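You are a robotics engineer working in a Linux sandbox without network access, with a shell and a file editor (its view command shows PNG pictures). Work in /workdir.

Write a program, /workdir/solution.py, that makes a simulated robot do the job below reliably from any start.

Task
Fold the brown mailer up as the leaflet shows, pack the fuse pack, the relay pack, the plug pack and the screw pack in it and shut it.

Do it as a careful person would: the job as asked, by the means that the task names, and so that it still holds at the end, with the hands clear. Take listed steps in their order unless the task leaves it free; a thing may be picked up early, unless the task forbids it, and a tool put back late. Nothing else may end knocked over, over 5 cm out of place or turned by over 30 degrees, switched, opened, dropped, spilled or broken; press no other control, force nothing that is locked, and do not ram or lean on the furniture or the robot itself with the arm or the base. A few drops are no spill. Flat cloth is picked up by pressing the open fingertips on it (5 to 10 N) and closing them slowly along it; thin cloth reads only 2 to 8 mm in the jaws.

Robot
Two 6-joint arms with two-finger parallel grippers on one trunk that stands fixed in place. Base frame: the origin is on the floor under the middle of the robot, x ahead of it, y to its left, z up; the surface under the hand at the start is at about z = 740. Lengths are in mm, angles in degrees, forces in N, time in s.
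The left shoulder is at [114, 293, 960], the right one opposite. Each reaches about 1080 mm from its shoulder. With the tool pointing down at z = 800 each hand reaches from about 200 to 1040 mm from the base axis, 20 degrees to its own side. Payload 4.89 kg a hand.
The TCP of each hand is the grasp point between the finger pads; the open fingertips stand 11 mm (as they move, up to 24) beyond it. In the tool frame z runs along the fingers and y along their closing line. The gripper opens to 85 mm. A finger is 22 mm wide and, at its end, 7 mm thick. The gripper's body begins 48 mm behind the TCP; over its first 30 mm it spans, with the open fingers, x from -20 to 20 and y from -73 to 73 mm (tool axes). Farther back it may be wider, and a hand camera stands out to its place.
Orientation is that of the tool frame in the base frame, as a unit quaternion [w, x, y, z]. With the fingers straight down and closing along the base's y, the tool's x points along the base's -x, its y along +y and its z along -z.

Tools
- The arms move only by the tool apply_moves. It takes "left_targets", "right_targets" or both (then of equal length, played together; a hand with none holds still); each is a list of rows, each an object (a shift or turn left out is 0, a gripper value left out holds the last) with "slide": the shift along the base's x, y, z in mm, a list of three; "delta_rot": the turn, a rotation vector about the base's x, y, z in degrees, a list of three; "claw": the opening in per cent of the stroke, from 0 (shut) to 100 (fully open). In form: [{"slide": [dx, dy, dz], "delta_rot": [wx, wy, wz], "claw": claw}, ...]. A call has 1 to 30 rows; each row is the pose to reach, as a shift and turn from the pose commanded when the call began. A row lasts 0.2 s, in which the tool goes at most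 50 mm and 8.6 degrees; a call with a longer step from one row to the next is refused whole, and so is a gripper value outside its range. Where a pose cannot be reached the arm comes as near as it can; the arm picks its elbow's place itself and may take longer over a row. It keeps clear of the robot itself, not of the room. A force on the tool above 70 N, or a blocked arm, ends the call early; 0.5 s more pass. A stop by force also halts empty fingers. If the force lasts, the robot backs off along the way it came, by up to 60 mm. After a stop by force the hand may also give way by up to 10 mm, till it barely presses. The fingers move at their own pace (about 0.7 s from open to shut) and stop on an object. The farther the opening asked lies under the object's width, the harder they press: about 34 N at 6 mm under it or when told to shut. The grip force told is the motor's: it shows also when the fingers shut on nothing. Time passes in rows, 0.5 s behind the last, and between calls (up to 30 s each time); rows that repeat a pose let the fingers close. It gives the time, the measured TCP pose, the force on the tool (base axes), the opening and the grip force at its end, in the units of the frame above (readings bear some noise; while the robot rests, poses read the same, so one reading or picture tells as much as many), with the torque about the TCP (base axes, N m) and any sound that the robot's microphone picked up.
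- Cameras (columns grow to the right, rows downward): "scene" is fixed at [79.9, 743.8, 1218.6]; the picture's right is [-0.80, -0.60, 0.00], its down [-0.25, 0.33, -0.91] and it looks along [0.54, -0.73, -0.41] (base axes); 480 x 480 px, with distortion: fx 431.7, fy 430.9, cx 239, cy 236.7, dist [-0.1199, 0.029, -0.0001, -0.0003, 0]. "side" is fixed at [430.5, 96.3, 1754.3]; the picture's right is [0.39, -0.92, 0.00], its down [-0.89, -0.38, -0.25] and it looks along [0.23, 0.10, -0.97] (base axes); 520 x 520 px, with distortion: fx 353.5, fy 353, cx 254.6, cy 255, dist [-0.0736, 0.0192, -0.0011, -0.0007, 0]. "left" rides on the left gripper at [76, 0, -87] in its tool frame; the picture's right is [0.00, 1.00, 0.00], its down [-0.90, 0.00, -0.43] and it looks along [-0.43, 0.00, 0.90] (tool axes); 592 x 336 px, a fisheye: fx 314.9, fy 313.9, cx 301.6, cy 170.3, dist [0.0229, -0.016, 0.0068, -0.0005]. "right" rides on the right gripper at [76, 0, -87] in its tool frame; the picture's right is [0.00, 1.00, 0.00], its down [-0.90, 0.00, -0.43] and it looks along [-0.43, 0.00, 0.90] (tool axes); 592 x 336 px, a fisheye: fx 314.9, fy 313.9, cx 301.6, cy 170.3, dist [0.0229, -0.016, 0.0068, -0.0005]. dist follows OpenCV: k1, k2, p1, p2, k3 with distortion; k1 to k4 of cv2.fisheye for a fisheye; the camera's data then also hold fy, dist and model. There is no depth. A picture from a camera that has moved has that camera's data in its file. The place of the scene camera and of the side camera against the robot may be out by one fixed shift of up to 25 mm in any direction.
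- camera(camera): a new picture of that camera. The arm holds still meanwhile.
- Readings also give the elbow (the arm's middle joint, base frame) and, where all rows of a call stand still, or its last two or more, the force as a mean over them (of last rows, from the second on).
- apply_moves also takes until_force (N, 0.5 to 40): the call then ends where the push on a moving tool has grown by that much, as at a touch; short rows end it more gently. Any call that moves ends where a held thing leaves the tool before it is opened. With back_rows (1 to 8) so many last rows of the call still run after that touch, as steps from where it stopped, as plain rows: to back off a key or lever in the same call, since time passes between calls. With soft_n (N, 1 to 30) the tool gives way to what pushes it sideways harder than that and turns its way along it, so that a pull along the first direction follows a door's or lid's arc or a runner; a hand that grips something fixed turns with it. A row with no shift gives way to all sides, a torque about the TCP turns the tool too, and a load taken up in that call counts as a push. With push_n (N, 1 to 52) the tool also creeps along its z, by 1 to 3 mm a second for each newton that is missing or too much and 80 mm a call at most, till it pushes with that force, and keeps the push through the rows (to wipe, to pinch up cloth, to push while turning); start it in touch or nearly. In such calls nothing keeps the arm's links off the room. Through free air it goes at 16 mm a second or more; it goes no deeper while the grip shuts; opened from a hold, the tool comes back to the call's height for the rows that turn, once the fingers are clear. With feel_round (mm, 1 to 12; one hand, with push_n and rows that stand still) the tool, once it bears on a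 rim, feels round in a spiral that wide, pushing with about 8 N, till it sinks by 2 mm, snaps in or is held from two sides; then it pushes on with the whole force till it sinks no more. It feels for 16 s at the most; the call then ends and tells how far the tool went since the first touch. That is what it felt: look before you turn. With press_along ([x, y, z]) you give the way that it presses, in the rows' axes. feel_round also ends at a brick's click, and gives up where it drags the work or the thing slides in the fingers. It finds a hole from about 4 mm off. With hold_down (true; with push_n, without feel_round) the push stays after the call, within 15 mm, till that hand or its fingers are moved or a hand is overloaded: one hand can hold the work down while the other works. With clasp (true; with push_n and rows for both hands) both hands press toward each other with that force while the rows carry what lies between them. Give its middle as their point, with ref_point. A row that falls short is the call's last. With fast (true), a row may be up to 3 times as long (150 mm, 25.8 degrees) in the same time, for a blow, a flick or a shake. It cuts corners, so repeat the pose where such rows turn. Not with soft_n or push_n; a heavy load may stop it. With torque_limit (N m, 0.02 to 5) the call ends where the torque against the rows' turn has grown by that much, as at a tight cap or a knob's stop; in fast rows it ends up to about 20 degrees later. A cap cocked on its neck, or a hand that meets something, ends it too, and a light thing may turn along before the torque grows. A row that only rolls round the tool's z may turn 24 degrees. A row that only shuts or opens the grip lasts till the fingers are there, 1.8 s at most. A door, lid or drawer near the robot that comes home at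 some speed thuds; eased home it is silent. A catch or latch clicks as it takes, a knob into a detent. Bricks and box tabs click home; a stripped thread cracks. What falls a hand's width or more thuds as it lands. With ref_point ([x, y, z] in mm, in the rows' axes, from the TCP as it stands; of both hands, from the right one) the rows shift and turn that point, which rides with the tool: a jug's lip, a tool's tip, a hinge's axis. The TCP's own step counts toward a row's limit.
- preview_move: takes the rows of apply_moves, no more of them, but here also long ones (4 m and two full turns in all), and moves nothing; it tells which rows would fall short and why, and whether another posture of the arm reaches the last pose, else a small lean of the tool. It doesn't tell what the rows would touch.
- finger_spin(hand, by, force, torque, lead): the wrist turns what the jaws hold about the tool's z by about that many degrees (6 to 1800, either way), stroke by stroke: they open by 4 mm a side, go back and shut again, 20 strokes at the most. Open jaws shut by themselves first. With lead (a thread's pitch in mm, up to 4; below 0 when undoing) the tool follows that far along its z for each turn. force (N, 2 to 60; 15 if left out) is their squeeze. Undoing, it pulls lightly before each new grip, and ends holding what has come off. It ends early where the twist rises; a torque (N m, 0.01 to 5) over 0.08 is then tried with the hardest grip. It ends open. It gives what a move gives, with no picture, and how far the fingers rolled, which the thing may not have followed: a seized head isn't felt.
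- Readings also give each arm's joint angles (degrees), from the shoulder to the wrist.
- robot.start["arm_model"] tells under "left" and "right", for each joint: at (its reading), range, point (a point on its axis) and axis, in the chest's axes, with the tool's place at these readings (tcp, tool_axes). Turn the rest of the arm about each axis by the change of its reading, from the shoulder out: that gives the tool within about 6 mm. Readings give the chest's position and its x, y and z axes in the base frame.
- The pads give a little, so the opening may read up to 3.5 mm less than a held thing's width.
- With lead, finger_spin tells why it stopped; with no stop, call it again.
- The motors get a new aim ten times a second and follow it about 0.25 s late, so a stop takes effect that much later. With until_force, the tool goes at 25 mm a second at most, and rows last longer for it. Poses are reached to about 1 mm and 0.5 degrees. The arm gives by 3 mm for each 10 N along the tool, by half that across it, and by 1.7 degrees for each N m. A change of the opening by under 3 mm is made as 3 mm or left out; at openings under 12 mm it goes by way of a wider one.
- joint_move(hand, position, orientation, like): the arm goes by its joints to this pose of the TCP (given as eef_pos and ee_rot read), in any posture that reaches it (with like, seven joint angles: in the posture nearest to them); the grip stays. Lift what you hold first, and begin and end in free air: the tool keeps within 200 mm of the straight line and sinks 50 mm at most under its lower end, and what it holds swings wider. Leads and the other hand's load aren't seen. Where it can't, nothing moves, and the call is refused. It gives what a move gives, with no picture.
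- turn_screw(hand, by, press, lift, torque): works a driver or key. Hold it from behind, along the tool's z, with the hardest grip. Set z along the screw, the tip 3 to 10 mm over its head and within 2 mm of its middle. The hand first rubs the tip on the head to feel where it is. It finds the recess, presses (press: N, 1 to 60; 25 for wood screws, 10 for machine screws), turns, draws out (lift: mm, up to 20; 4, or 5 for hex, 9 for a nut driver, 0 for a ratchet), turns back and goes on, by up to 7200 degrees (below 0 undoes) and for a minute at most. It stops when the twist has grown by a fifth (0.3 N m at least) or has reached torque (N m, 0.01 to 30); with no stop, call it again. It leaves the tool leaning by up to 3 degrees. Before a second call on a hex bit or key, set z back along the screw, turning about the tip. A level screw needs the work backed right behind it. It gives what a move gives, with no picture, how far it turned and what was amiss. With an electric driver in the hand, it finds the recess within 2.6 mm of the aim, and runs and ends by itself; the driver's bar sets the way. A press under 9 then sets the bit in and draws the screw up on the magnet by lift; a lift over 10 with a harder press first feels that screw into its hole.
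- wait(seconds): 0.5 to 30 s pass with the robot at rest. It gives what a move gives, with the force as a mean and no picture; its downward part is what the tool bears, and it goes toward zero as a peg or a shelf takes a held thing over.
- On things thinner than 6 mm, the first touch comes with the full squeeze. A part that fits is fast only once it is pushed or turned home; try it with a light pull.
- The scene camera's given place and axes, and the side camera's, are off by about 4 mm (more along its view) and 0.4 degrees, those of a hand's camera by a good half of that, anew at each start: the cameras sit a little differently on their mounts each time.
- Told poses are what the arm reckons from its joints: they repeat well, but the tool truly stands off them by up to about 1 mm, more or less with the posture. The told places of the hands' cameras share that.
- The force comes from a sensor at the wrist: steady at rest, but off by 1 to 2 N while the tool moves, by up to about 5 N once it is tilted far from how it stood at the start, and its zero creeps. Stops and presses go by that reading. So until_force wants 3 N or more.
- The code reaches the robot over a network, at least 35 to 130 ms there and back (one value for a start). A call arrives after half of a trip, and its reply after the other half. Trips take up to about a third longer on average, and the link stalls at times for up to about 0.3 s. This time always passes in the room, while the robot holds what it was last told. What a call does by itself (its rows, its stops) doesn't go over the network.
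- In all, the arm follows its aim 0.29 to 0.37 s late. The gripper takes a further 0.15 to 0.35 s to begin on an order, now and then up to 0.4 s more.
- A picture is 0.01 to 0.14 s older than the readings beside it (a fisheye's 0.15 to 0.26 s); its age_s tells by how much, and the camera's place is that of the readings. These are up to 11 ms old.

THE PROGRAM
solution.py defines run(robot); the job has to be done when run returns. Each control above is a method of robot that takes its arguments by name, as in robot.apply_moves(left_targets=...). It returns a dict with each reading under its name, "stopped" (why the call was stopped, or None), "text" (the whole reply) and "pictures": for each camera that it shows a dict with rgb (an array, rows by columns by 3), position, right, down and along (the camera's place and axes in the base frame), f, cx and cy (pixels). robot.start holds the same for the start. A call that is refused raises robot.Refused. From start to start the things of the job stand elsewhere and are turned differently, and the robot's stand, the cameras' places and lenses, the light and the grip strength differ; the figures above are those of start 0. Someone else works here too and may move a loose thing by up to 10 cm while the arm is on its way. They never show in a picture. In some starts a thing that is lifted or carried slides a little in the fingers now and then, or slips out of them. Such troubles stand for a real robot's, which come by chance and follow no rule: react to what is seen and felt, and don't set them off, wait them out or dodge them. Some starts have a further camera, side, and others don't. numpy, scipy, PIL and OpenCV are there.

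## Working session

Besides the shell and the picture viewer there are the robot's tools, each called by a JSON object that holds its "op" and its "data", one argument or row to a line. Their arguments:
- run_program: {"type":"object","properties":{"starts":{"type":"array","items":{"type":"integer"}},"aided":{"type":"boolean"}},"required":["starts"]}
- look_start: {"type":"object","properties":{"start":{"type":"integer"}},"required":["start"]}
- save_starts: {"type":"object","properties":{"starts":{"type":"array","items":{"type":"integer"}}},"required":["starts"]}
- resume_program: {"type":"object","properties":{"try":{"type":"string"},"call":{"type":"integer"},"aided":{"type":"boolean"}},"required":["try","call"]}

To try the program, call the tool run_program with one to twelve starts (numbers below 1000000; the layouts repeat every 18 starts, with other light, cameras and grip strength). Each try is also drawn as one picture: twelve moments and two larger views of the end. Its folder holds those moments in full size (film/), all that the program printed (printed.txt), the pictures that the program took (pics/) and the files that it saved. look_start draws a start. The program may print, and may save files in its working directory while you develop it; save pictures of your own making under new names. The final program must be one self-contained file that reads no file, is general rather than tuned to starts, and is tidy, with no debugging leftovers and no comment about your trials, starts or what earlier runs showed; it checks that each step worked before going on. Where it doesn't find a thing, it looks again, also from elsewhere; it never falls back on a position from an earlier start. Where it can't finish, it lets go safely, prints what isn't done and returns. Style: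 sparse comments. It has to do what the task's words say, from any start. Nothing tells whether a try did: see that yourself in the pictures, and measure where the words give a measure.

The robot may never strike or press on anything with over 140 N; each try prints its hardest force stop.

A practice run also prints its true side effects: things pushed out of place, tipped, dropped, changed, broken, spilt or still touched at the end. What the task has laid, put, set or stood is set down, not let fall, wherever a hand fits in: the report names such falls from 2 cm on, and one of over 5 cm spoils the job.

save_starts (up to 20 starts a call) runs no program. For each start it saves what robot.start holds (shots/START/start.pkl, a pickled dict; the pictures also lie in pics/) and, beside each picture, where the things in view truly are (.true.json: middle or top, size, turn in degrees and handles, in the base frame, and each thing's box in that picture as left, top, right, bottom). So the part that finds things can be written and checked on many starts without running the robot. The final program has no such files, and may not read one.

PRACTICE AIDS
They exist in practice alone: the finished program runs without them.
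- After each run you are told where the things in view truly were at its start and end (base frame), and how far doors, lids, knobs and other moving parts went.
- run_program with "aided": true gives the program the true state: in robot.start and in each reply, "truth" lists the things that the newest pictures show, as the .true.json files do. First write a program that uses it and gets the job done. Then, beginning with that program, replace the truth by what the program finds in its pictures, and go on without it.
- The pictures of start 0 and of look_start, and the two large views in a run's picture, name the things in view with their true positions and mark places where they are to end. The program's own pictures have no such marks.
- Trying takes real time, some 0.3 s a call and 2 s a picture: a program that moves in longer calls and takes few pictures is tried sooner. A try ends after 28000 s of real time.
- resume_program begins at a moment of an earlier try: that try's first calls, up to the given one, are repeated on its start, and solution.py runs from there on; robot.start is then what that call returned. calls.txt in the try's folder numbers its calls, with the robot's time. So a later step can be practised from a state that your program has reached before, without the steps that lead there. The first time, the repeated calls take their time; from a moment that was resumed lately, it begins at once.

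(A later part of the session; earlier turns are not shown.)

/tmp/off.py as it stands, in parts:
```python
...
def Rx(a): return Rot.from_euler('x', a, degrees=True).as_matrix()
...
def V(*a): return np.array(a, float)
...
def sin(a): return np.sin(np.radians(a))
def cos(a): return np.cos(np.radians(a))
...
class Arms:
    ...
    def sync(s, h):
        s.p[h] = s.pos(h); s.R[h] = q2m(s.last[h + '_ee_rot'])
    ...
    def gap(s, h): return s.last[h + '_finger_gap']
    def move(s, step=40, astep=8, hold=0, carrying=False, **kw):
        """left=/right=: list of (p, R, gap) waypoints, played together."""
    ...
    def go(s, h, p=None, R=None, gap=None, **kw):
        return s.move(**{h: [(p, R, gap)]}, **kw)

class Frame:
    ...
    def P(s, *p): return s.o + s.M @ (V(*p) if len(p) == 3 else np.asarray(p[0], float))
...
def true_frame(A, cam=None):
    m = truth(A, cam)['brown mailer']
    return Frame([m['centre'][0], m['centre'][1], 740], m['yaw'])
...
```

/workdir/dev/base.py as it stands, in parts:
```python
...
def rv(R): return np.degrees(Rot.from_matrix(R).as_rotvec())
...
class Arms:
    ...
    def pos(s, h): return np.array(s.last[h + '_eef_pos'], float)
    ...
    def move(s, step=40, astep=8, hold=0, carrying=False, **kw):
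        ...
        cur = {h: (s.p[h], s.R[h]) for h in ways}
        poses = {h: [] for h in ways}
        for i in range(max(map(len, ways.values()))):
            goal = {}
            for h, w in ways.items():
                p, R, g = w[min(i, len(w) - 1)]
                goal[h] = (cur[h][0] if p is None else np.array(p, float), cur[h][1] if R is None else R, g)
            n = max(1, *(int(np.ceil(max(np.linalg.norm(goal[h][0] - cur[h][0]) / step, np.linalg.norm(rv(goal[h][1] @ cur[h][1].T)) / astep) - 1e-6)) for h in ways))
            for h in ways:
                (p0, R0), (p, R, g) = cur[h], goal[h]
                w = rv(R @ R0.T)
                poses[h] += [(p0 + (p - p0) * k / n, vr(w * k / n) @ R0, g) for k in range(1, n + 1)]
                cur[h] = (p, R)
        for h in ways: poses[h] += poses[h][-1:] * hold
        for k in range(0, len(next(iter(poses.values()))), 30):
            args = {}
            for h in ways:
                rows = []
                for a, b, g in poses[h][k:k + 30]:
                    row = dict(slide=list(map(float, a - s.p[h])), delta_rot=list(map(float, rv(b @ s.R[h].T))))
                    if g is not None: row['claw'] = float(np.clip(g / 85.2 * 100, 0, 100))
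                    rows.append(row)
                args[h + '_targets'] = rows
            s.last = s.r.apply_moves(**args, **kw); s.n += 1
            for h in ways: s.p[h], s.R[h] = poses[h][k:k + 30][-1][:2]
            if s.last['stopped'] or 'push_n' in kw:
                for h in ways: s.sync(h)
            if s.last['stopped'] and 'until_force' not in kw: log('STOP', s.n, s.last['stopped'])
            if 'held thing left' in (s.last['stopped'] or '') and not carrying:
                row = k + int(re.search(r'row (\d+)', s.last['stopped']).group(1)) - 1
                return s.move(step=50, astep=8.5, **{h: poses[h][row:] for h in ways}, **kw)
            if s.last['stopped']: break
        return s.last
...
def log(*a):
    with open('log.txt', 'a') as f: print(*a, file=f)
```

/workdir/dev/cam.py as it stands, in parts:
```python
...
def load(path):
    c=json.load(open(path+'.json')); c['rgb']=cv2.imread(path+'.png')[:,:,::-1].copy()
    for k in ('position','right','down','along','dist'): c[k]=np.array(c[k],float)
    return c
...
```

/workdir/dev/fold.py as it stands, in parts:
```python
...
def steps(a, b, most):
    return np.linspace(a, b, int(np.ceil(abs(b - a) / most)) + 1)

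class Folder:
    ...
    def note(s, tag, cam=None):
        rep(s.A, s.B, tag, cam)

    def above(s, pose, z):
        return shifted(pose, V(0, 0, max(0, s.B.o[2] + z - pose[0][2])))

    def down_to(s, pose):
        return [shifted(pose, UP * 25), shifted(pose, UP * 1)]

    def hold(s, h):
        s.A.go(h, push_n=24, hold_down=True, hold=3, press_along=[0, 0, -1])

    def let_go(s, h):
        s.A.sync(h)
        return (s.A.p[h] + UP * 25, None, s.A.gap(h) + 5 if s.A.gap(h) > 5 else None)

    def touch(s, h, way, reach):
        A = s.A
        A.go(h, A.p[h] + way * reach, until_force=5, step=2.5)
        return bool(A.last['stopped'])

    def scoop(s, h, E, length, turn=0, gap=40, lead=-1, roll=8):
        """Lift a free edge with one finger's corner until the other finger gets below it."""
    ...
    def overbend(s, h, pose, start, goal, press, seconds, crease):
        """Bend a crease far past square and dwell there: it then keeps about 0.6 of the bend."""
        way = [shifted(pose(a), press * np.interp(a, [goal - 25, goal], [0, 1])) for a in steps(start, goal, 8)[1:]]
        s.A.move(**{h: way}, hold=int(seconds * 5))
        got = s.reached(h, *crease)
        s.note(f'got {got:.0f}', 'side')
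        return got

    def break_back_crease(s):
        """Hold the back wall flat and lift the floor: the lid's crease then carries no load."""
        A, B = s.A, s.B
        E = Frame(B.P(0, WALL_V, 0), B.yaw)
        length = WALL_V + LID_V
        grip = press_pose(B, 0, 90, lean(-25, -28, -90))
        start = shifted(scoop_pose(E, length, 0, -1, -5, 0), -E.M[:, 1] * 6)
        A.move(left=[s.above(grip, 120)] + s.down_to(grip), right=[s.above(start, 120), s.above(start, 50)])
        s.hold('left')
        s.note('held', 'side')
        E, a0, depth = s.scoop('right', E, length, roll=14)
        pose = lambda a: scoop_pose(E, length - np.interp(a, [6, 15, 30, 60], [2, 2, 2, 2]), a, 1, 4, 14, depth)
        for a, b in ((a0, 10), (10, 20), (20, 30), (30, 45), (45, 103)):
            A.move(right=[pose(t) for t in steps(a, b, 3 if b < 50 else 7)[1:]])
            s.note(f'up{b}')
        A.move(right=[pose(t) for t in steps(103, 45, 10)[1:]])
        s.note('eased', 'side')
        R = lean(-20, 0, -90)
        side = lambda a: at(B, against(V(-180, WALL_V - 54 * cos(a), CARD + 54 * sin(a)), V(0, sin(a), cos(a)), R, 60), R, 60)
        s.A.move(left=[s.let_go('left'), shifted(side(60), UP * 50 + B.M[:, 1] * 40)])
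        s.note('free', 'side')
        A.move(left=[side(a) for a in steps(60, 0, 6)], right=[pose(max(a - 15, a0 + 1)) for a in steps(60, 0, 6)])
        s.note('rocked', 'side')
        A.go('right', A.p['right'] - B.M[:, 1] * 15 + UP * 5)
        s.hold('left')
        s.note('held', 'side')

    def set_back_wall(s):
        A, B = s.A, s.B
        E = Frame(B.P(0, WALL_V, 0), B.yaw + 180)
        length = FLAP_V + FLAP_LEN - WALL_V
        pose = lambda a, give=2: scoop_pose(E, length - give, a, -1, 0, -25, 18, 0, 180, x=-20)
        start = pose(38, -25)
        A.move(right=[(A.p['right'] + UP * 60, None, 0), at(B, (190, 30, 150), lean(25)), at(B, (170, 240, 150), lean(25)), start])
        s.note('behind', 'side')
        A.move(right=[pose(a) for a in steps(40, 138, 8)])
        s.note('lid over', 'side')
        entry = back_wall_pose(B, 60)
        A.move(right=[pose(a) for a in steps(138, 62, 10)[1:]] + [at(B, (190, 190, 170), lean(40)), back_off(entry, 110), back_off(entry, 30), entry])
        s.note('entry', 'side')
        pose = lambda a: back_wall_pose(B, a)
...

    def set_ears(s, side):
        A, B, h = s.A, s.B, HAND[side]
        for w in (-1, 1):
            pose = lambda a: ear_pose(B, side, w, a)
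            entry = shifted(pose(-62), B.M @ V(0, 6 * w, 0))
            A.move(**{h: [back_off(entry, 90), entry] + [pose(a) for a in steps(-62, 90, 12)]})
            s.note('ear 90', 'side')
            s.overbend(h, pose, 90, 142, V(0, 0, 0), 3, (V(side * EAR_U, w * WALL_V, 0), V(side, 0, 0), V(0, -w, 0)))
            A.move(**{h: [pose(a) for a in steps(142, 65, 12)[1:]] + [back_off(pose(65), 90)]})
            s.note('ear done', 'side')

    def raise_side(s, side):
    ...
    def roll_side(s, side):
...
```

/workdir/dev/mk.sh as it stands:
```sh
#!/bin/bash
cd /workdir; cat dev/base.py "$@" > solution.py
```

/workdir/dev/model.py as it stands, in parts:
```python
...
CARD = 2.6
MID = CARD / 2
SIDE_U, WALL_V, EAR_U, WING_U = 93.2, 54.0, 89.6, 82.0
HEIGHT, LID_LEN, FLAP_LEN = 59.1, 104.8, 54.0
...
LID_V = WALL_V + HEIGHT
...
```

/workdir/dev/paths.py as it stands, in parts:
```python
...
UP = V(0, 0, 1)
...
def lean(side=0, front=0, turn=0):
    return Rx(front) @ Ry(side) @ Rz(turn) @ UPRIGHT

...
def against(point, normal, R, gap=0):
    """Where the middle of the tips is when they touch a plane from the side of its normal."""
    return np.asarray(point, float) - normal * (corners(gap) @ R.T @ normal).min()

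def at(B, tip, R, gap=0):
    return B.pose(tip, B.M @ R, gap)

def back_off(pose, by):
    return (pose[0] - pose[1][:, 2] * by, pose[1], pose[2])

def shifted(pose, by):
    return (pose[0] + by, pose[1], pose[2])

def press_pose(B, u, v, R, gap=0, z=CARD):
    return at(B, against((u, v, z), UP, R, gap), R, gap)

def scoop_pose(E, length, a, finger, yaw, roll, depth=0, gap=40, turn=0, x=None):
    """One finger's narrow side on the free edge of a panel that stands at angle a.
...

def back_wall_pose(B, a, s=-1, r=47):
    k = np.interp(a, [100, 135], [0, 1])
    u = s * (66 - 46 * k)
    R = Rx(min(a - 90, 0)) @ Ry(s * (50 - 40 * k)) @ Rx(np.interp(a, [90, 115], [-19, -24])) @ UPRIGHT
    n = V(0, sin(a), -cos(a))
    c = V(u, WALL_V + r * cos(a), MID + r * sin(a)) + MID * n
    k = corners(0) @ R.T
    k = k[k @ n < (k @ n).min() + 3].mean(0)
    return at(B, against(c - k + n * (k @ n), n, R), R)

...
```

```bash
cd /workdir; cat runs/014_start3/log.txt | sed 's/| l [^|]*|/|/' | cut -c1-150; cat runs/014_start3/calls.txt | awk '{printf "%s %s %s; ", $1,$2,substr($4,1,3)}'; tail -12 runs/014_start3/solution.py
```

```text
[2 4s] pressed  | box [0. 0. 2.] 0 t0 | r [94.  60.   3.1] F[ 0.4 -2.1  7.1] g0
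[3 6s] turned  | box [-6.1  0.6  1. ] 18 t0 | r [53.1 99.3  2.9] F[ 3.6 -1.7  8.8] g0
[4 8s] slid  | box [-25.9  -2.8   1. ] 2 t0 | r [56.  55.8  3. ] F[0.5 3.1 6.5] g0
[624.  11. 740.] -92.0
[9 15s] held  | box [0. 0. 2.] 0 t0 | r [  -1.4 -132.6   27.7] F[ 0.1 -0.1  0.4] g40
[11 18s] table -0.6  | box [0. 0. 2.] 0 t0 | r [  -1.4 -133.6   -0.6] F[ 0.  -0.1  0.1] g40 stopped in row 3 (right hand): touch; 
[12 19s] edge [-0.1  0.4  0. ]  | box [-0.  1.  2.] 0 t0 | r [  -1.2 -125.9    0. ] F[-0.1 -0.7 -0.3] g40 stopped in row 5 (right hand): touch; 
[13 22s] scooped B=4 | box [-0.  1.  5.] 0 t4 | r [  -0.6 -124.6    5.4] F[ 1.6 -4.7  0.3] g40
[14 23s] up10 B=8 F=3 | box [-0.  1.  9.] 0 t8 | r [  -0.7 -122.9   21.2] F[ 2.3 -4.4 -0.2] g40
[15 25s] up20 B=17 F=6 | box [-0.1  3.  17. ] 0 t17 | r [  -1.1 -115.9   48.7] F[ 1.6 -5.8  0.3] g40
[16 26s] up30 B=27 F=6 | box [-0.2  7.  26. ] 0 t27 | r [  -0.8 -104.    75.7] F[ 1.3 -6.2  1.2] g40
[17 28s] up45 B=42 F=6 LOW=1 | box [-0.5 15.  38. ] 0 t42 | r [ -1.3 -77.6 110.6] F[ 0.7 -5.3  2.5] g40
[18 31s] up103 B=99 F=12 LOW=2 | box [-0.2 64.  55. ] 0 t99 | r [  1.5  73.6 154.6] F[-0.2 -4.4 -0.8] g40
[20 33s] eased B=46 F=1 LOW=1 | box [-0.6 18.  41. ] 0 t47 | r [ -1.2 -76.4 109.7] F[-0.2 -0.2  0.4] g40
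[22 35s] free F=1 LOW=1 | box [-0.6 18.  40. ] 0 t44 | r [ -1.5 -76.1 109.7] F[ 0.  -0.4 -0.4] g40
[24 39s] rocked F=1 | box [-0.1  2.   2. ] 1 t0 | r [   1.  -122.8    3.9] F[ 6.2 -0.3 14.1] g41
[27 42s] held B=40 F=1 | box [-0.1  2.   2. ] 1 t0 | r [  -1.2 -138.3    4.8] F[-0.3  2.   3. ] g40
1 0.1 cam; 2 3.5 app; 3 5.9 app; 4 8.2 app; 5 9.6 app; 6 9.7 cam; 7 13.3 app; 8 14.9 app; 9 15.0 cam; 10 16.1 app; 11 17.6 app; 12 19.4 app; 13 22.2 app; 14 23.4 app; 15 25.0 app; 16 26.5 app; 17 28.3 app; 18 30.9 app; 19 32.9 app; 20 33.0 cam; 21 35.0 app; 22 35.0 cam; 23 38.9 app; 24 39.0 cam; 25 40.0 app; 26 41.6 app; 27 41.7 cam;     A.move(left=[p(B, -1, 100), p(B, -1, 8), p(B, -1, -1.5)], right=[p(B, 1, 100), p(B, 1, 8), p(B, 1, -1.5)], hold=1)
    J.note('pressed')
    def drag(B0, B1):
        Bs = [Frame(B0.o + (B1.o - B0.o) * k, B0.yaw + (B1.yaw - B0.yaw) * k) for k in np.linspace(0, 1, 8)[1:]]
        A.move(left=[p(b, -1, -1.5) for b in Bs], right=[p(b, 1, -1.5) for b in Bs], hold=1)
    B1 = Frame(B.o, B.yaw + 30); drag(B, B1)
    J.note('turned')
    B2 = Frame([615, 20, 740], -90); drag(B1, B2)
    J.note('slid')
    A.move(left=[p(B2, -1, 100)], right=[p(B2, 1, 100)])
    J.B = true_frame(A, 'side'); log(J.B.o, J.B.yaw)
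    J.break_back_crease()
```

```bash
cd /workdir; python3 - <<'E'
s=open('dev/paths.py').read()
s=s.replace('''def back_wall_pose(B, a, s=-1, r=47):
    k = np.interp(a, [100, 135], [0, 1])
''','''def back_wall_pose(B, a, s=-1):
    k = np.interp(a, [100, 135], [0, 1])
    r = 47 - 4 * k
''').replace("R = Rx(min(a - 90, 0)) @","R = Rx(np.clip(a - 90, -32, 0)) @")
open('dev/paths.py','w').write(s)
s=open('dev/fold.py').read()
a=s.index("    def let_go("); b=s.index("    def touch(")
s=s[:a]+'''    def let_go(s, h):
        A = s.A
        A.sync(h)
        A.go(h, A.p[h] + UP * 28, None, A.gap(h) + 5 if A.gap(h) > 5 else None)
        A.sync(h)

'''+s[b:]
a=s.index("    def break_back_crease("); b=s.index("    def set_ears(")
s=s[:a]+'''    def break_back_crease(s):
        """Hold the back wall flat and lift the floor: the lid's crease then carries no load."""
        A, B = s.A, s.B
        E = Frame(B.P(0, WALL_V, 0), B.yaw)
        length = WALL_V + LID_V
        grip = press_pose(B, 0, 94, lean(-22, -36, -90))
        start = shifted(scoop_pose(E, length, 0, -1, -5, 0), -E.M[:, 1] * 6)
        A.move(left=[s.above(grip, 120)] + s.down_to(grip), right=[s.above(start, 120), s.above(start, 30)])
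        s.hold('left')
        s.note('held', 'side')
        E, a0, depth = s.scoop('right', E, length, roll=14)
        pose = lambda a: scoop_pose(E, length - 2, a, 1, 4, 14, depth)
        A.move(right=[pose(t) for t in np.r_[steps(a0, 45, 3)[1:], steps(45, 111, 7)[1:]]], hold=20)
        s.note('up')
        A.move(right=[pose(t) for t in steps(111, 60, 10)[1:]])
        s.note('eased', 'side')
        R = lean(-20, 0, -90)
        side = lambda a: at(B, against(V(-180, WALL_V - 54 * cos(a), CARD + 54 * sin(a)), V(0, sin(a), cos(a)), R, 60), R, 60)
        s.let_go('left')
        A.move(left=[shifted(side(75), UP * 50 + B.M[:, 1] * 40)])
        s.note('free', 'side')
        A.move(left=[side(a) for a in steps(75, 0, 6)], right=[pose(max(a - 15, a0 + 1)) for a in steps(75, 0, 6)])
        s.note('rocked', 'side')
        A.go('right', A.p['right'] - B.M[:, 1] * 15 + UP * 5)
        s.note('down', 'side')

    def set_back_wall(s):
        """The holding hand stands in the lid's way, so the lid is left leaning back."""
        A, B = s.A, s.B
        grip = press_pose(B, 12, -28, lean(8, 24))
        A.move(right=[(A.p['right'] + UP * 40, None, 0), s.above(grip, 60)] + s.down_to(grip))
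        s.hold('right')
        s.let_go('left')
        pose = lambda a: back_wall_pose(B, a)
        entry = pose(47)
        A.move(left=[at(B, (-210, 0, 70), lean(-25, 0, -45), 0), at(B, (-225, 130, 90), lean(-45, -20)), back_off(entry, 130), back_off(entry, 30), entry])
        s.note('entry', 'side')
        s.overbend('left', pose, 47, 160, -UP * 10, 4, (V(0, WALL_V, MID), V(0, 1, 0), UP))
        A.move(left=[pose(a) for a in steps(160, 84, 10)])
        s.note('eased', 'side')
        A.move(left=[pose(70), back_off(pose(70), 130)])
        s.note('back done', 'side')

    def set_front_wall(s):
        A, B = s.A, s.B
        E = Frame(B.P(0, -WALL_V, 0), B.yaw)
        grip = press_pose(B, -5, 24, lean(-25, 7))
        start = shifted(scoop_pose(E, HEIGHT, 0, -1, -5, 0), -E.M[:, 1] * 6)
        s.let_go('right')
        A.move(left=[at(B, (-215, 100, 100), lean(-40, -10)), at(B, (-190, -10, 100), lean(-30, 7)), s.above(grip, 100)] + s.down_to(grip),
               right=[s.above(start, 70), s.above(start, 70), s.above(start, 30)])
        s.hold('left')
        s.note('held', 'side')
        E, a0, depth = s.scoop('right', E, HEIGHT, roll=8)
        def pose(a):
            k = np.interp(a, [40, 95], [0, 1])
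            return scoop_pose(E, HEIGHT - np.interp(a, [15, 45, 90], [2, 1, 0]), a, 1, 4 * (1 - k), 8 + 18 * k, depth + 3 * k, 40 * (1 - k), x=26)
        A.move(right=[pose(a) for a in steps(a0, 95, 5)[1:]])
        s.overbend('right', pose, 95, 160, -UP * 6, 4, (V(0, -WALL_V, MID), V(0, -1, 0), UP))
        A.move(right=[pose(t) for t in steps(160, 90, 10)] + [shifted(pose(90), -E.M[:, 1] * 18)])
        s.note('front done', 'side')

'''+s[b:]
open('dev/fold.py','w').write(s)
E
cat > dev/e3.py <<'E'
def run(robot):
    J = Folder(robot); A = J.A; J.B = B = true_frame(A, 'side')
    J.break_back_crease()
    J.B = true_frame(A)
    J.set_back_wall()
    J.B = true_frame(A)
    J.set_front_wall()
    J.B = B = true_frame(A)
    A.move(right=[at(B, (40, -120, 110), lean(30))])
    J.set_ears(1)
    J.B = B = true_frame(A)
    grip = press_pose(B, 28, -24, lean(10, 0))
    J.let_go('left')
    A.move(left=[at(B, (-80, -10, 90), lean(-30)), at(B, (-170, -80, 100), lean(-45))], right=[at(B, (150, -20, 110), lean(20)), J.above(grip, 110)] + J.down_to(grip)); J.hold('right')
    J.note('held', 'side')
    J.B = B = true_frame(A)
    J.set_ears(-1)
    J.B = B = true_frame(A)
    J.raise_side(-1)
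    J.B = B = true_frame(A)
    J.roll_side(-1)
E
dev/mk.sh dev/model.py dev/paths.py dev/fold.py dev/e3.py
```

```text
(no output)
```

{"op": "resume_program", "data": {
  "try": "014_start3",
  "call": 5,
  "aided": true
}}

```text
start 3: the program ran to its end; ended at 200 s after 104 calls; force stops 0; side effects: none; picture: runs/023_start3/film.png
truly, at the start (base frame, mm): brown mailer middle [625.0, -15.0, 741.0], turned -94.0 degrees; fuse pack middle [843.0, 255.0, 748.0], turned -179.0 degrees; brown mailer inside top [629.0, -15.0, 743.0], turned -94.0 degrees; relay pack middle [616.0, 426.0, 748.0], turned -138.0 degrees; plug pack middle [555.0, -277.0, 748.0], turned 125.0 degrees; screw pack middle [650.0, -330.0, 748.0], turned -116.0 degrees; brown mailer right inner wall middle [613.0, -203.0, 741.0], turned to 0.0 degrees (shut 90.0, open 0.0); brown mailer right wall top middle [615.0, -170.0, 741.0], turned to 0.0 degrees (shut 90.0, open 0.0); brown mailer right back ear middle [700.0, -133.0, 741.0], turned to 0.0 degrees (shut 90.0, open 0.0); brown mailer right outer wall middle [617.0, -138.0, 741.0], turned to -0.0 degrees (shut 90.0, open 0.0); brown mailer left inner wall middle [637.0, 173.0, 741.0], turned to 0.0 degrees (shut 90.0, open 0.0); brown mailer right lid wing middle [784.0, -129.0, 741.0], turned to 0.0 degrees (shut 90.0, open 0.0); brown mailer left wall top middle [635.0, 141.0, 741.0], turned to 0.0 degrees (shut 90.0, open 0.0); brown mailer right front ear middle [536.0, -123.0, 741.0], turned to -0.0 degrees (shut 90.0, open 0.0); brown mailer left outer wall middle [633.0, 108.0, 741.0], turned to -0.0 degrees (shut 90.0, open 0.0); brown mailer left front ear middle [550.0, 104.0, 741.0],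 turned to -0.0 degrees (shut 90.0, open 0.0)
truly, at the end (base frame, mm): brown mailer middle [669.0, -67.0, 783.0], turned -131.0 degrees; fuse pack middle [843.0, 255.0, 748.0], turned -179.0 degrees; brown mailer inside top [672.0, -70.0, 781.0], turned -131.0 degrees; relay pack middle [616.0, 426.0, 748.0], turned -138.0 degrees; plug pack middle [554.0, -284.0, 748.0], turned 130.0 degrees; screw pack middle [650.0, -330.0, 748.0], turned -116.0 degrees; brown mailer left outer wall middle [749.0, 26.0, 783.0], turned to -0.0 degrees (shut 90.0, open 0.0); brown mailer left wall top middle [770.0, 51.0, 783.0], turned to -0.8 degrees (shut 90.0, open 0.0); brown mailer left inner wall middle [791.0, 76.0, 783.0], turned to -0.8 degrees (shut 90.0, open 0.0); brown mailer left back ear middle [791.0, -22.0, 742.0], turned to -0.0 degrees (shut 90.0, open 0.0); brown mailer left front ear middle [711.0, 46.0, 852.0], turned to -0.3 degrees (shut 90.0, open 0.0); brown mailer left lid wing middle [848.0, -84.0, 742.0], turned to 0.1 degrees (shut 90.0, open 0.0); brown mailer back wall middle [718.0, -109.0, 742.0], turned to 49.9 degrees (shut 90.0, open 0.0); brown mailer front wall middle [637.0, -40.0, 853.0], turned to 27.2 degrees (shut 90.0, open 0.0); brown mailer lid middle [780.0, -163.0, 742.0], turned to -0.4 degrees (shut 90.0, open 0.0); brown mailer tuck flap middle [840.0, -213.0, 742.0], turned to 0.0 degrees (shut 90.0, open 0.0)
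truly, parts that move: brown mailer right inner wall turns from 90 (shut) to 0 (open) degrees: 0 at the start, -7.4 to 0 on the way, -1.5 at the end; brown mailer right wall top turns from 90 (shut) to 0 (open) degrees: 0 at the start, -8.5 to 0 on the way, -1.5 at the end; brown mailer right back ear turns from 90 (shut) to 0 (open) degrees: 0 at the start, -0.3 to 0.2 on the way, -0.3 at the end; brown mailer right outer wall turns from 90 (shut) to 0 (open) degrees: -0 at the start, -0 to 14.3 on the way, 2.5 at the end; brown mailer left inner wall turns from 90 (shut) to 0 (open) degrees: 0 at the start, -1.3 to 0 on the way, -0.8 at the end; brown mailer right lid wing turns from 90 (shut) to 0 (open) degrees: 0 at the start, 0 to 0.3 on the way, 0.3 at the end; brown mailer left wall top turns from 90 (shut) to 0 (open) degrees: 0 at the start, -1.6 to 0.1 on the way, -0.8 at the end; brown mailer right front ear turns from 90 (shut) to 0 (open) degrees: -0 at the start, -1.2 to 20.9 on the way, 9.7 at the end
```

```bash
cd /workdir; dev/L | cut -c1-210
```

```text
/workdir/runs/023_start3
[4 15s] held  | l [ 0.1 94.8  6.1] F[-0.5 -5.  22.2] g0 | r [  -0.5 -133.1    7.6] F[-0.3 -0.1  0. ] g40
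[6 18s] table -0.4  | l [ 0.1 94.9  6. ] F[-0.7 -5.9 24.8] g0 | r [  -0.3 -132.6   -0.4] F[ 0.  -0.2  0.8] g40 stopped in row 3 (right hand): touch; 
[7 20s] edge 2.2 5.2  | l [ 0.1 94.9  6. ] F[-0.5 -5.4 24.6] g0 | r [  -1.6 -126.2   -0.4] F[ 0.3 -5.4  0.8] g40
[8 22s] scooped B=4 | box [0. 0. 5.] 0 t4 | l [-0.1 95.1  6.2] F[-0.3 -4.  24. ] g0 | r [  -0.6 -125.     5.9] F[ 1.5 -5.  -0.1] g40
[10 32s] up B=108 F=5 LOW=1 | box [ 0.5 72.1 53. ] 0 t109 | l [-0.  95.8  6.1] F[-0.  -1.9 24.1] g0 | r [  1.1  94.3 150. ] F[ 0.1 -2.5 -0.2] g40
[12 35s] eased B=61 F=1 | box [-0. 29. 49.] 0 t62 | l [-0.1 95.8  6. ] F[-0.2 -2.5 24.1] g0 | r [ -2.3 -42.3 136.3] F[ 0.  -0.1  0.2] g40
[15 38s] free F=1 | box [-0. 29. 48.] 0 t60 | l [-180.2  118.4  115.9] F[ 0.8 -0.2 -0.3] g60 | r [ -2.1 -41.6 135.8] F[ 0.3 -0.2  0.3] g40
[17 43s] rocked B=52 F=1 | box [0.9 2.  1. ] 3 t0 | l [-180.5   -0.     7.1] F[ 0.9 -0.5  0.1] g60 | r [  -2.1 -123.1    9.3] F[-0.5 -0.3  0.6] g40
[19 44s] down B=52 F=1 | box [0.9 2.  1. ] 3 t0 | l [-180.5   -0.     7.1] F[ 0.8 -0.7  0.3] g60 | r [  -1.5 -137.6   13.8] F[ 0.3 -0.1  0.3] g40
[24 55s] entry B=52 F=1 | box [0. 1. 1.] 0 t0 | l [-165.6  167.3   71.4] F[ 0.9 -0.9 -0.8] g0 | r [ 11.4 -27.4   6.3] F[ 1.6 -4.2 24.3] g0
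[27 64s] got 70 B=50 F=1 | box [2. 2. 1.] -2 t0 | l [-120.5   87.3   56.7] F[ 0.2  0.1 -0.2] g0 | r [ 12.  -27.    6.4] F[ 3.8 -3.  24.3] g0
[29 68s] eased B=50 F=1 | box [1. 2. 1.] -2 t0 | l [-162.4  144.7   90.3] F[ 1.3 -1.2 -0.4] g0 | r [ 11.9 -27.    6.4] F[ 3.3 -2.7 24.6] g0
[31 70s] back done B=50 F=1 | box [1. 2. 1.] -2 t0 | l [-228.3  199.9  126. ] F[ 1.5 -0.9 -0.8] g0 | r [ 11.7 -27.    6.3] F[ 3.4 -2.3 23.9] g0
[35 78s] held B=49 F=1 LFE=-2 | box [ 0.7 18.  41. ] 0 t46 | l [-80.1  74.4  13.1] F[ 1.3 -0.8 -0.1] g0 | r [  -1.8 -132.6    7.7] F[ 0.  -0.5 -0.1] g40
[37 81s] table -0.6 B=44 F=1 LFE=-3 LOW=2 | box [ 0.7 16.  39. ] 0 t44 | l [-79.9  74.7   4.7] F[ 0.8 -4.2 14.2] g0 | r [  -1.8 -133.3   -0.6] F[-0.3 -0.1  0.3] g40 stopped in row 3 (right hand): touch; 
[41 86s] edge 8 1.5 B=44 F=1 LFE=-4 LOW=3 | box [ 0.7 17.  39. ] 0 t44 | l [-79.8  74.9   4.6] F[ 0.6 -3.7 14.2] g0 | r [  -0.6 -117.9    0.1] F[-0.4 -1.6  0.6] g40
[42 89s] scooped B=46 F=1 LFE=-8 LOW=3 | box [ 0.7 18.  40. ] 0 t46 | l [-79.8  75.    4.6] F[ 0.8 -3.4 14. ] g0 | r [   0.3 -116.     3.4] F[ 0.3 -0.8  0.2] g40
[45 100s] got 163 B=39 F=61 LFE=-3 LOW=6 RFE=-1 ROW=2 | box [ 7.3 42.1 29. ] 14 t31 | l [-81.6  78.2   4.8] F[-2.9  6.8 11.7] g0 | r [ 22.8 -15.   20.7] F[  8.1 -17.5  13.5] g0
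[47 104s] front done B=44 F=31 LFE=-3 LOW=6 RFE=-1 | box [ 6.3 40.1 35. ] 12 t38 | l [-80.7  77.    4.7] F[-0.9  2.9 13.8] g0 | r [ 15.2 -76.5  53. ] F[-0.2  0.3  0.2] g4
[50 111s] ear 90 B=47 LOW=6 RFE=21 RIW=-7 ROW=14 RWT=-8 | box [-16.3  10.3  38. ] 4 t43 | l [-80.8  55.9   5.5] F[-8.7  5.5 13.2] g0 | r [103.1 -24.8  16.2] F[21.3 -7.2  9.5] g0
[52 116s] got 140 B=46 LOW=6 RFE=20 RIW=-3 ROW=5 RWT=-4 | box [-31.2  12.2  40. ] 6 t45 | l [-79.9  55.7   5. ] F[-6.1  6.6 13.5] g0 | r [ 76.2 -25.9  11.3] F[ 5.6 -3.8  1.9] g0
[54 119s] ear done B=46 LOW=6 RFE=10 RIW=-2 ROW=4 RWT=-2 | box [-29.1   7.7  36. ] 7 t40 | l [-78.3  53.8   5.1] F[-2.6  2.2 13.5] g0 | r [175.2 -31.4  74.7] F[ 0.3 -0.2  0.4] g0
[56 121s] ear 90 B=46 LOW=6 RIW=-2 RWT=-2 | box [-28.1   7.5  36. ] 7 t40 | l [-78.2  54.    5.1] F[-1.4  2.1 14.2] g0 | r [141.9 122.8  74.4] F[ 1.  -0.9  1.3] g0
[58 126s] got 306 B=46 LOW=6 RIW=-2 RWT=-2 | box [-28.1   7.5  36. ] 7 t40 | l [-78.   53.9   5. ] F[-1.6  2.6 13.3] g0 | r [122.2 123.8  74.1] F[ 1.2 -0.   0.7] g0
[60 128s] ear done B=46 F=27 LOW=6 RIW=-2 RWT=-2 | box [-28.1   7.5  36. ] 7 t40 | l [-78.   53.8   5. ] F[-1.2  2.  13.6] g0 | r [145.2 122.7  74.4] F[ 0.9 -0.4  1.2] g0
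[64 134s] held B=47 LFE=-3 RFE=10 ROW=3 RWT=-2 | box [ 0.3  1.  41. ] 1 t47 | l [-147.   -62.8   97.8] F[ 1.2 -1.1 -1. ] g0 | r [62.1 69.7 73.7] F[ 0.3 -0.4  0.6] g0
[66 139s] ear 90 B=49 F=27 LFE=-2 | box [15.3 10.6 42. ] -23 t49 | l [-72.5  -7.9   8.7] F[ 1.3 -1.4 -0.4] g0 | r [63.4 67.9 58.3] F[ 0.5 -1.1  1.1] g0
[68 144s] got 143 B=50 F=27 | box [32.  7. 43.] -24 t50 | l [-52.   -9.    8.3] F[ 0.5 -0.9  0.1] g0 | r [63.4 67.8 58.4] F[ 0.7 -1.   0.8] g0
[70 147s] ear done B=50 F=27 | box [32.  7. 43.] -24 t50 | l [-151.6  -15.2   71.4] F[ 1.6 -1.2 -1. ] g0 | r [63.2 67.9 58.4] F[ 0.8 -1.   1.1] g0
[72 152s] ear 90 B=45 F=27 | box [46.9  7.1 40. ] -63 t45 | l [-72.   42.    8.7] F[ 1.8 -0.8 -1.1] g0 | r [63.5 67.8 58.3] F[ 0.8 -1.   0.7] g0
[74 158s] got 184 B=45 F=27 | box [46.9  7.1 40. ] -63 t45 | l [-51.3  43.6   7.8] F[ 1.3 -1.2 -0.7] g0 | r [63.4 67.8 58.3] F[ 0.8 -1.   0.6] g0
[76 160s] ear done B=45 F=27 | box [46.9  7.1 40. ] -63 t45 | l [-151.5   48.8   71.7] F[ 1.6 -1.1 -1. ] g0 | r [63.2 67.9 58.4] F[ 0.5 -1.1  1. ] g0
[79 168s] table 1.4 B=46 F=27 | box [-6.1 17.8 41. ] -10 t46 | l [-240.5   32.     1.4] F[0.4 0.3 0.4] g46 | r [-46.6  42.3  58.4] F[0.9 0.5 0.7] g0 stopped in row 3 (left hand): touch; 
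[83 175s] edge 8 0.7 B=47 F=27 LIW=-1 LWT=-2 RFE=10 | box [ 9.5 14.7 41. ] -5 t46 | l [-223.6    0.6    1.7] F[-0.3  0.9 -0.3] g46 | r [-46.6  42.3  58.3] F[ 0.6 -0.   1.1] g0
[84 178s] scooped B=47 F=27 LIW=-1 LWT=-2 RFE=10 | box [11.6 13.9 41. ] -4 t47 | l [-221.1    1.3    7.6] F[ 0.9  1.1 -0.4] g46 | r [-46.6  42.3  58.4] F[0.6 0.3 1.2] g0
[86 182s] side B=50 F=27 | box [57.  21.6 43. ] 3 t50 | l [-94.2  -2.2 118.9] F[-22.9   4.3  -1.2] g46 | r [-47.1  43.2  57.3] F[24.3 -3.7  1.2] g0
[88 184s] eased B=50 F=27 | box [57.  21.6 43. ] 3 t50 | l [-218.9    0.4   74.9] F[ 0.7  1.1 -0.2] g46 | r [-46.6  42.2  58.3] F[ 1.3 -0.   0.4] g0
[90 187s] entry B=50 F=27 | box [ 0.  0. 43.] 0 t50 | l [-258.3   -4.3   64.2] F[0.6 0.5 0.3] g50 | r [-102.4   25.9   58.4] F[1.2 0.1 0.7] g0
[92 189s] up B=50 F=27 | box [ 0.  0. 43.] 0 t50 | l [-201.3   -4.8  125.4] F[-0.3  0.5 -0.2] g50 | r [-102.4   25.9   58.1] F[0.9 0.3 0.5] g0
[94 191s] bend 90 B=50 F=27 | box [ 0.  0. 43.] 0 t50 | l [-182.6   -4.4  102. ] F[-9.5 -5.6  7.6] g50 | r [-101.8   28.1   54.6] F[ 9.7  6.5 -7.2] g0
[96 192s] bend 130 B=50 F=27 | box [ 0.  0. 43.] 0 t50 | l [-181.9   -4.3  100.6] F[-9.7 -6.4  7.8] g50 | r [-101.9   28.3   54.7] F[ 9.9  6.8 -6.7] g0
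[98 194s] bend 165 B=50 F=27 | box [ 0.  0. 43.] 0 t50 | l [-182.4   -4.6   98.7] F[-9.7 -6.3  6.5] g37 | r [-102.    28.4   55. ] F[10.4  7.1 -6. ] g0
[100 196s] bend 180 B=50 F=27 | box [ 0.  0. 43.] 0 t50 | l [-186.1   -5.1   93.4] F[-3.  -7.4  4.5] g10 | r [-99.9  27.6  55.4] F[ 3.8  8.6 -4.4] g0
[102 197s] squeeze B=50 F=27 | box [ 0.  0. 43.] 0 t50 | l [-185.8   -5.3   93.6] F[-3.3 -7.1  4.8] g6 | r [-100.1   27.8   55.5] F[ 4.2  8.7 -4.4] g0
[104 200s] open B=50 F=27 | box [ 0.  0. 43.] 0 t50 | l [-186.3   -5.    94.1] F[-3.5 -8.1  4.8] g24 | r [-100.1   27.9   55.6] F[ 4.4  8.7 -4.1] g0
```

```bash
cd /workdir; cat runs/023_start3/calls.txt | awk '{printf "%s %s %s; ", $1,$2,substr($4,1,3)}' | cut -c1-600; python3 - <<'E'
s=open('dev/base.py').read()
s=s.replace("""            if s.last['stopped'] or 'push_n' in kw:
""","""            for h in ways:
                if not s.last['stopped'] and 'push_n' not in kw and np.linalg.norm(s.pos(h) - s.p[h]) > 22:
                    log('SHORT', s.n, h, s.pos(h) - s.p[h], s.last['text']); raise SystemExit
            if s.last['stopped'] or 'push_n' in kw:
""")
open('dev/base.py','w').write(s)
E
cat > dev/e4.py <<'E'
def run(robot):
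    J = Folder(robot); A = J.A; J.B = B = true_frame(A, 'side')
    pose = lambda a: back_wall_pose(B, a)
    entry = pose(47)
    way = [at(B, (-210, 0, 70), lean(-25, 0, -45), 0), at(B, (-225, 130, 90), lean(-45, -20)), back_off(entry, 130), back_off(entry, 30), entry]
    rows = [dict(slide=list(map(float, p - A.p['left'])), delta_rot=list(map(float, rv(R @ A.R['left'].T)))) for p, R, g in way]
    log(robot.preview_move(left_targets=rows)['text'])
    for w in way:
        A.move(left=[w]); log(A.pos('left') - w[0], A.last['left_joint angles'], A.last['left_elbow'])
E
dev/mk.sh dev/model.py dev/paths.py dev/fold.py dev/e4.py
```

```text
1 0.1 cam; 2 3.5 app; 3 5.9 app; 4 8.2 app; 5 9.6 app; 6 9.7 cam; 7 13.5 app; 8 15.1 app; 9 15.2 cam; 10 16.4 app; 11 17.9 app; 12 19.5 app; 13 22.1 app; 14 28.8 app; 15 32.4 app; 16 35.3 app; 17 35.4 cam; 18 36.4 app; 19 38.4 app; 20 38.5 cam; 21 43.2 app; 22 43.3 cam; 23 44.3 app; 24 44.6 cam; 25 46.8 app; 26 48.4 app; 27 50.0 app; 28 54.6 app; 29 54.8 cam; 30 61.5 app; 31 64.1 app; 32 64.2 cam; 33 68.3 app; 34 68.5 cam; 35 70.4 app; 36 70.5 cam; 37 71.5 app; 38 76.3 app; 39 77.9 app; 40 78.0 cam; 41 79.2 app; 42 80.6 app; 43 82.2 app; 44 83.6 app; 45 85.0 app; 46 86.3 app; 47 88.9 app; 48 9
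```

{"op": "resume_program", "data": {
  "try": "023_start3",
  "call": 27,
  "aided": true
}}

```text
start 3: the program ran to its end; ended at 60 s after 7 calls; force stops 0; side effects: sk box is still touched; sk box back is still touched; picture: runs/024_start3/film.png
truly, at the start (base frame, mm): brown mailer middle [625.0, -15.0, 741.0], turned -94.0 degrees; fuse pack middle [843.0, 255.0, 748.0], turned -179.0 degrees; brown mailer inside top [629.0, -15.0, 743.0], turned -94.0 degrees; relay pack middle [616.0, 426.0, 748.0], turned -138.0 degrees; plug pack middle [555.0, -277.0, 748.0], turned 125.0 degrees; screw pack middle [650.0, -330.0, 748.0], turned -116.0 degrees; brown mailer right inner wall middle [613.0, -203.0, 741.0], turned to 0.0 degrees (shut 90.0, open 0.0); brown mailer right wall top middle [615.0, -170.0, 741.0], turned to 0.0 degrees (shut 90.0, open 0.0); brown mailer right back ear middle [700.0, -133.0, 741.0], turned to 0.0 degrees (shut 90.0, open 0.0); brown mailer right outer wall middle [617.0, -138.0, 741.0], turned to -0.0 degrees (shut 90.0, open 0.0); brown mailer left inner wall middle [637.0, 173.0, 741.0], turned to 0.0 degrees (shut 90.0, open 0.0); brown mailer right lid wing middle [784.0, -129.0, 741.0], turned to 0.0 degrees (shut 90.0, open 0.0); brown mailer left wall top middle [635.0, 141.0, 741.0], turned to 0.0 degrees (shut 90.0, open 0.0); brown mailer right front ear middle [536.0, -123.0, 741.0], turned to -0.0 degrees (shut 90.0, open 0.0); brown mailer left outer wall middle [633.0, 108.0, 741.0], turned to -0.0 degrees (shut 90.0, open 0.0); brown mailer left front ear middle [550.0, 104.0, 741.0], turned to -0.0 degrees (shut 90.0, open 0.0)
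truly, at the end (base frame, mm): brown mailer middle [627.0, 10.0, 741.0], turned -89.0 degrees; fuse pack middle [843.0, 255.0, 748.0], turned -179.0 degrees; brown mailer inside top [631.0, 11.0, 743.0], turned -89.0 degrees; relay pack middle [616.0, 426.0, 748.0], turned -138.0 degrees; plug pack middle [555.0, -277.0, 748.0], turned 125.0 degrees; screw pack middle [650.0, -330.0, 748.0], turned -116.0 degrees; brown mailer left back ear middle [697.0, 125.0, 764.0], turned to 0.4 degrees (shut 90.0, open 0.0); brown mailer front wall middle [544.0, 10.0, 742.0], turned to 1.3 degrees (shut 90.0, open 0.0); brown mailer left lid wing middle [747.0, 115.0, 831.0], turned to 0.3 degrees (shut 90.0, open 0.0); brown mailer back wall middle [699.0, 11.0, 765.0], turned to 52.8 degrees (shut 90.0, open 0.0); brown mailer lid middle [748.0, 12.0, 831.0], turned to 0.4 degrees (shut 90.0, open 0.0); brown mailer right front ear middle [546.0, -104.0, 742.0], turned to 0.0 degrees (shut 90.0, open 0.0); brown mailer left outer wall middle [626.0, 133.0, 742.0], turned to 0.2 degrees (shut 90.0, open 0.0); brown mailer right outer wall middle [628.0, -113.0, 742.0], turned to 0.0 degrees (shut 90.0, open 0.0); brown mailer left wall top middle [625.0, 166.0, 742.0], turned to -0.3 degrees (shut 90.0, open 0.0); brown mailer left front ear middle [544.0, 123.0, 742.0], turned to 0.0 degrees (shut 90.0, open 0.0)
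truly, parts that move: brown mailer right inner wall turns from 90 (shut) to 0 (open) degrees: 0 at the start, 0 to 0 on the way, 0 at the end; brown mailer right wall top turns from 90 (shut) to 0 (open) degrees: 0 at the start, 0 to 0 on the way, 0 at the end; brown mailer right back ear turns from 90 (shut) to 0 (open) degrees: 0 at the start, 0 to 0.2 on the way, 0.2 at the end; brown mailer right outer wall turns from 90 (shut) to 0 (open) degrees: -0 at the start, -0 to 0.1 on the way, 0 at the end; brown mailer left inner wall turns from 90 (shut) to 0 (open) degrees: 0 at the start, -0.1 to 0 on the way, -0.1 at the end; brown mailer right lid wing turns from 90 (shut) to 0 (open) degrees: 0 at the start, 0 to 0.3 on the way, 0.3 at the end; brown mailer left wall top turns from 90 (shut) to 0 (open) degrees: 0 at the start, -0.3 to 0.1 on the way, -0.3 at the end; brown mailer right front ear turns from 90 (shut) to 0 (open) degrees: -0 at the start, -0 to 0.1 on the way, 0 at the end
```

```bash
cd /workdir; dev/L | cut -c1-600
```

```text
/workdir/runs/024_start3
left hand would fall short: row 3 (row 3: joint 3 at its end (1 is at the shoulder); short by 10.0 mm and 3.0 degrees; another posture of the arm reaches the last pose)
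[-0.1 -0.   0. ] [-4.9, 26.1, 0.0, 111.0, 135.0, 64.8, -49.5] [247.0, 428.8, 1342.1]
[ 0.9  0.  -0.5] [-10.8, 47.6, 0.0, 72.0, 91.3, 48.8, -12.2] [370.0, 472.0, 1247.0]
[-5.2  7.1  2.5] [-5.8, 84.9, 0.0, 4.9, 31.9, 47.2, -22.3] [482.0, 456.0, 998.1]
[-5.   7.6  2.4] [-1.1, 69.4, 0.0, 42.8, 56.6, 43.2, -18.9] [458.0, 421.1, 1109.9]
[-5.2  7.9  2.2] [0.4, 67.6, 0.0, 48.3, 61.2, 41.9, -17.6] [453.1, 410.0, 1121.9]
```

```bash
cd /workdir; python3 - <<'E'
import pickle, json
s=pickle.load(open('shots/0/start.pkl','rb'))
print(s['arm_model']['left']['range'], s['arm_model']['right']['range'], s['arm_model']['left']['axis'])
for n in range(18):
    T={}
    for c in ('scene','side','left','right'):
        try:
            for t in json.load(open(f'shots/{n}/pics/000_{c}.true.json'))['things']: T[t['name']]=t
        except FileNotFoundError: pass
    s=pickle.load(open(f'shots/{n}/start.pkl','rb'))
    m=T['brown mailer']
    print(n, m['centre'], m['yaw'], [(k[0],T[k]['centre'][:2]) for k in T if k.endswith('pack')], s['left_eef_pos'], s['right_eef_pos'], 'side' in s['pictures'], s['chest position'])
E
```

```text
[[-170.0, 170.0], [-95.0, 112.0], [0.0, 0.0], [2.0, 164.0], [-66.0, 273.0], [-170.0, 170.0], [-175.0, 175.0]] [[-170.0, 170.0], [-95.0, 112.0], [0.0, 0.0], [2.0, 164.0], [-66.0, 273.0], [-170.0, 170.0], [-175.0, 175.0]] [[0.0, 0.0, -1.0], [-0.3944, 0.9189, 0.0], [0.0, 0.0, 0.0], [-0.3944, 0.9189, 0.0], [0.3944, -0.9189, 0.0], [0.9189, 0.3944, -0.0002], [0.0001, 0.0004, 1.0]]
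0 [673.0, 165.0, 741.0] -158.0 [('f', [730.0, 402.0]), ('r', [647.0, 435.0]), ('p', [577.0, -141.0]), ('s', [529.0, -40.0])] [543.7, 481.3, 986.5] [627.7, -102.6, 997.4] True [-0.2, 0.2, 959.9]
1 [616.0, 5.0, 741.0] -178.0 [('f', [524.0, 243.0]), ('r', [605.0, 209.0]), ('p', [595.0, -318.0]), ('s', [591.0, -455.0])] [647.3, 262.8, 1005.5] [625.5, -260.9, 990.8] True [-0.3, 0.1, 960.1]
2 [701.0, 125.0, 741.0] 72.0 [('f', [581.0, 393.0]), ('r', [884.0, 254.0]), ('p', [648.0, -163.0]), ('s', [786.0, -308.0])] [523.0, 349.6, 1027.8] [638.5, -147.9, 1058.8] True [0.1, 0.2, 960.0]
3 [625.0, -15.0, 741.0] -94.0 [('f', [843.0, 255.0]), ('r', [616.0, 426.0]), ('p', [555.0, -277.0]), ('s', [650.0, -330.0])] [640.3, 325.6, 1060.6] [670.2, -290.8, 1044.6] True [0.1, -0.1, 960.1]
4 [662.0, 66.0, 741.0] -97.0 [('f', [841.0, 418.0]), ('r', [913.0, 209.0]), ('p', [801.0, -347.0]), ('s', [813.0, -182.0])] [541.5, 308.7, 1013.2] [531.7, -177.9, 1079.0] True [-0.3, 0.1, 960.0]
5 [555.0, 29.0, 741.0] -102.0 [('f', [754.0, 226.0]), ('r', [556.0, 334.0]), ('p', [646.0, -271.0]), ('s', [726.0, -318.0])] [535.5, 296.6, 1048.0] [586.0, -186.1, 1055.0] True [-0.0, -0.0, 960.1]
6 [784.0, -13.0, 741.0] 58.0 [('f', [624.0, 381.0]), ('r', [823.0, 240.0]), ('p', [652.0, -387.0]), ('s', [713.0, -273.0])] [630.5, 204.1, 1024.3] [522.1, -204.4, 1077.0] True [-0.0, -0.0, 960.0]
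7 [672.0, -105.0, 741.0] -101.0 [('f', [725.0, 246.0]), ('r', [617.0, 216.0]), ('p', [683.0, -497.0]), ('s', [924.0, -302.0])] [568.3, 184.4, 974.4] [721.9, -363.6, 981.8] True [0.2, 0.0, 960.1]
8 [721.0, -82.0, 741.0] -112.0 [('f', [921.0, 130.0]), ('r', [594.0, 290.0]), ('p', [743.0, -308.0]), ('s', [684.0, -434.0])] [623.0, 185.7, 1043.2] [594.6, -324.9, 1055.6] True [0.0, -0.2, 960.0]
9 [563.0, 103.0, 741.0] -113.0 [('f', [601.0, 422.0]), ('r', [730.0, 314.0]), ('p', [602.0, -226.0]), ('s', [627.0, -142.0])] [579.0, 374.7, 987.9] [546.3, -125.7, 982.1] True [-0.1, -0.0, 960.1]
10 [602.0, 111.0, 741.0] -55.0 [('f', [535.0, 393.0]), ('r', [716.0, 461.0]), ('p', [553.0, -189.0]), ('s', [690.0, -242.0])] [558.9, 326.7, 1033.2] [555.4, -77.9, 1060.9] True [0.0, 0.1, 959.9]
11 [496.0, -71.0, 741.0] -98.0 [('f', [501.0, 215.0]), ('r', [730.0, 155.0]), ('p', [553.0, -350.0]), ('s', [736.0, -233.0])] [644.1, 183.5, 993.9] [598.0, -354.7, 972.5] True [-0.2, -0.1, 959.9]
12 [821.0, -45.0, 741.0] 108.0 [('f', [706.0, 236.0]), ('r', [686.0, 317.0]), ('p', [874.0, -356.0]), ('s', [683.0, -304.0])] [625.6, 231.9, 1037.2] [702.2, -298.6, 1031.0] True [0.2, -0.0, 960.0]
13 [734.0, -22.0, 741.0] -99.0 [('f', [741.0, 449.0]), ('r', [629.0, 275.0]), ('p', [644.0, -278.0]), ('s', [981.0, -196.0])] [560.8, 288.6, 982.5] [655.5, -284.6, 1027.5] True [-0.1, -0.0, 960.0]
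14 [595.0, -6.0, 741.0] -69.0 [('f', [473.0, 277.0]), ('r', [524.0, 370.0]), ('p', [467.0, -149.0]), ('s', [638.0, -314.0])] [526.5, 191.6, 995.9] [515.2, -222.9, 1019.7] True [0.1, 0.1, 960.1]
15 [582.0, -37.0, 741.0] -95.0 [('f', [725.0, 245.0]), ('r', [742.0, 168.0]), ('p', [636.0, -408.0]), ('s', [736.0, -233.0])] [669.3, 189.3, 1046.5] [645.7, -338.8, 999.0] True [-0.1, 0.1, 960.0]
16 [812.0, -57.0, 741.0] 74.0 [('f', [550.0, 203.0]), ('r', [824.0, 231.0]), ('p', [594.0, -241.0]), ('s', [628.0, -437.0])] [569.8, 246.5, 1081.9] [617.1, -267.4, 1065.6] True [-0.0, -0.1, 960.0]
17 [696.0, 132.0, 741.0] 0.0 [('f', [708.0, 526.0]), ('r', [886.0, 366.0]), ('p', [673.0, -192.0]), ('s', [803.0, -197.0])] [648.6, 337.7, 986.3] [674.7, -219.2, 1003.6] True [-0.0, -0.0, 960.2]
```

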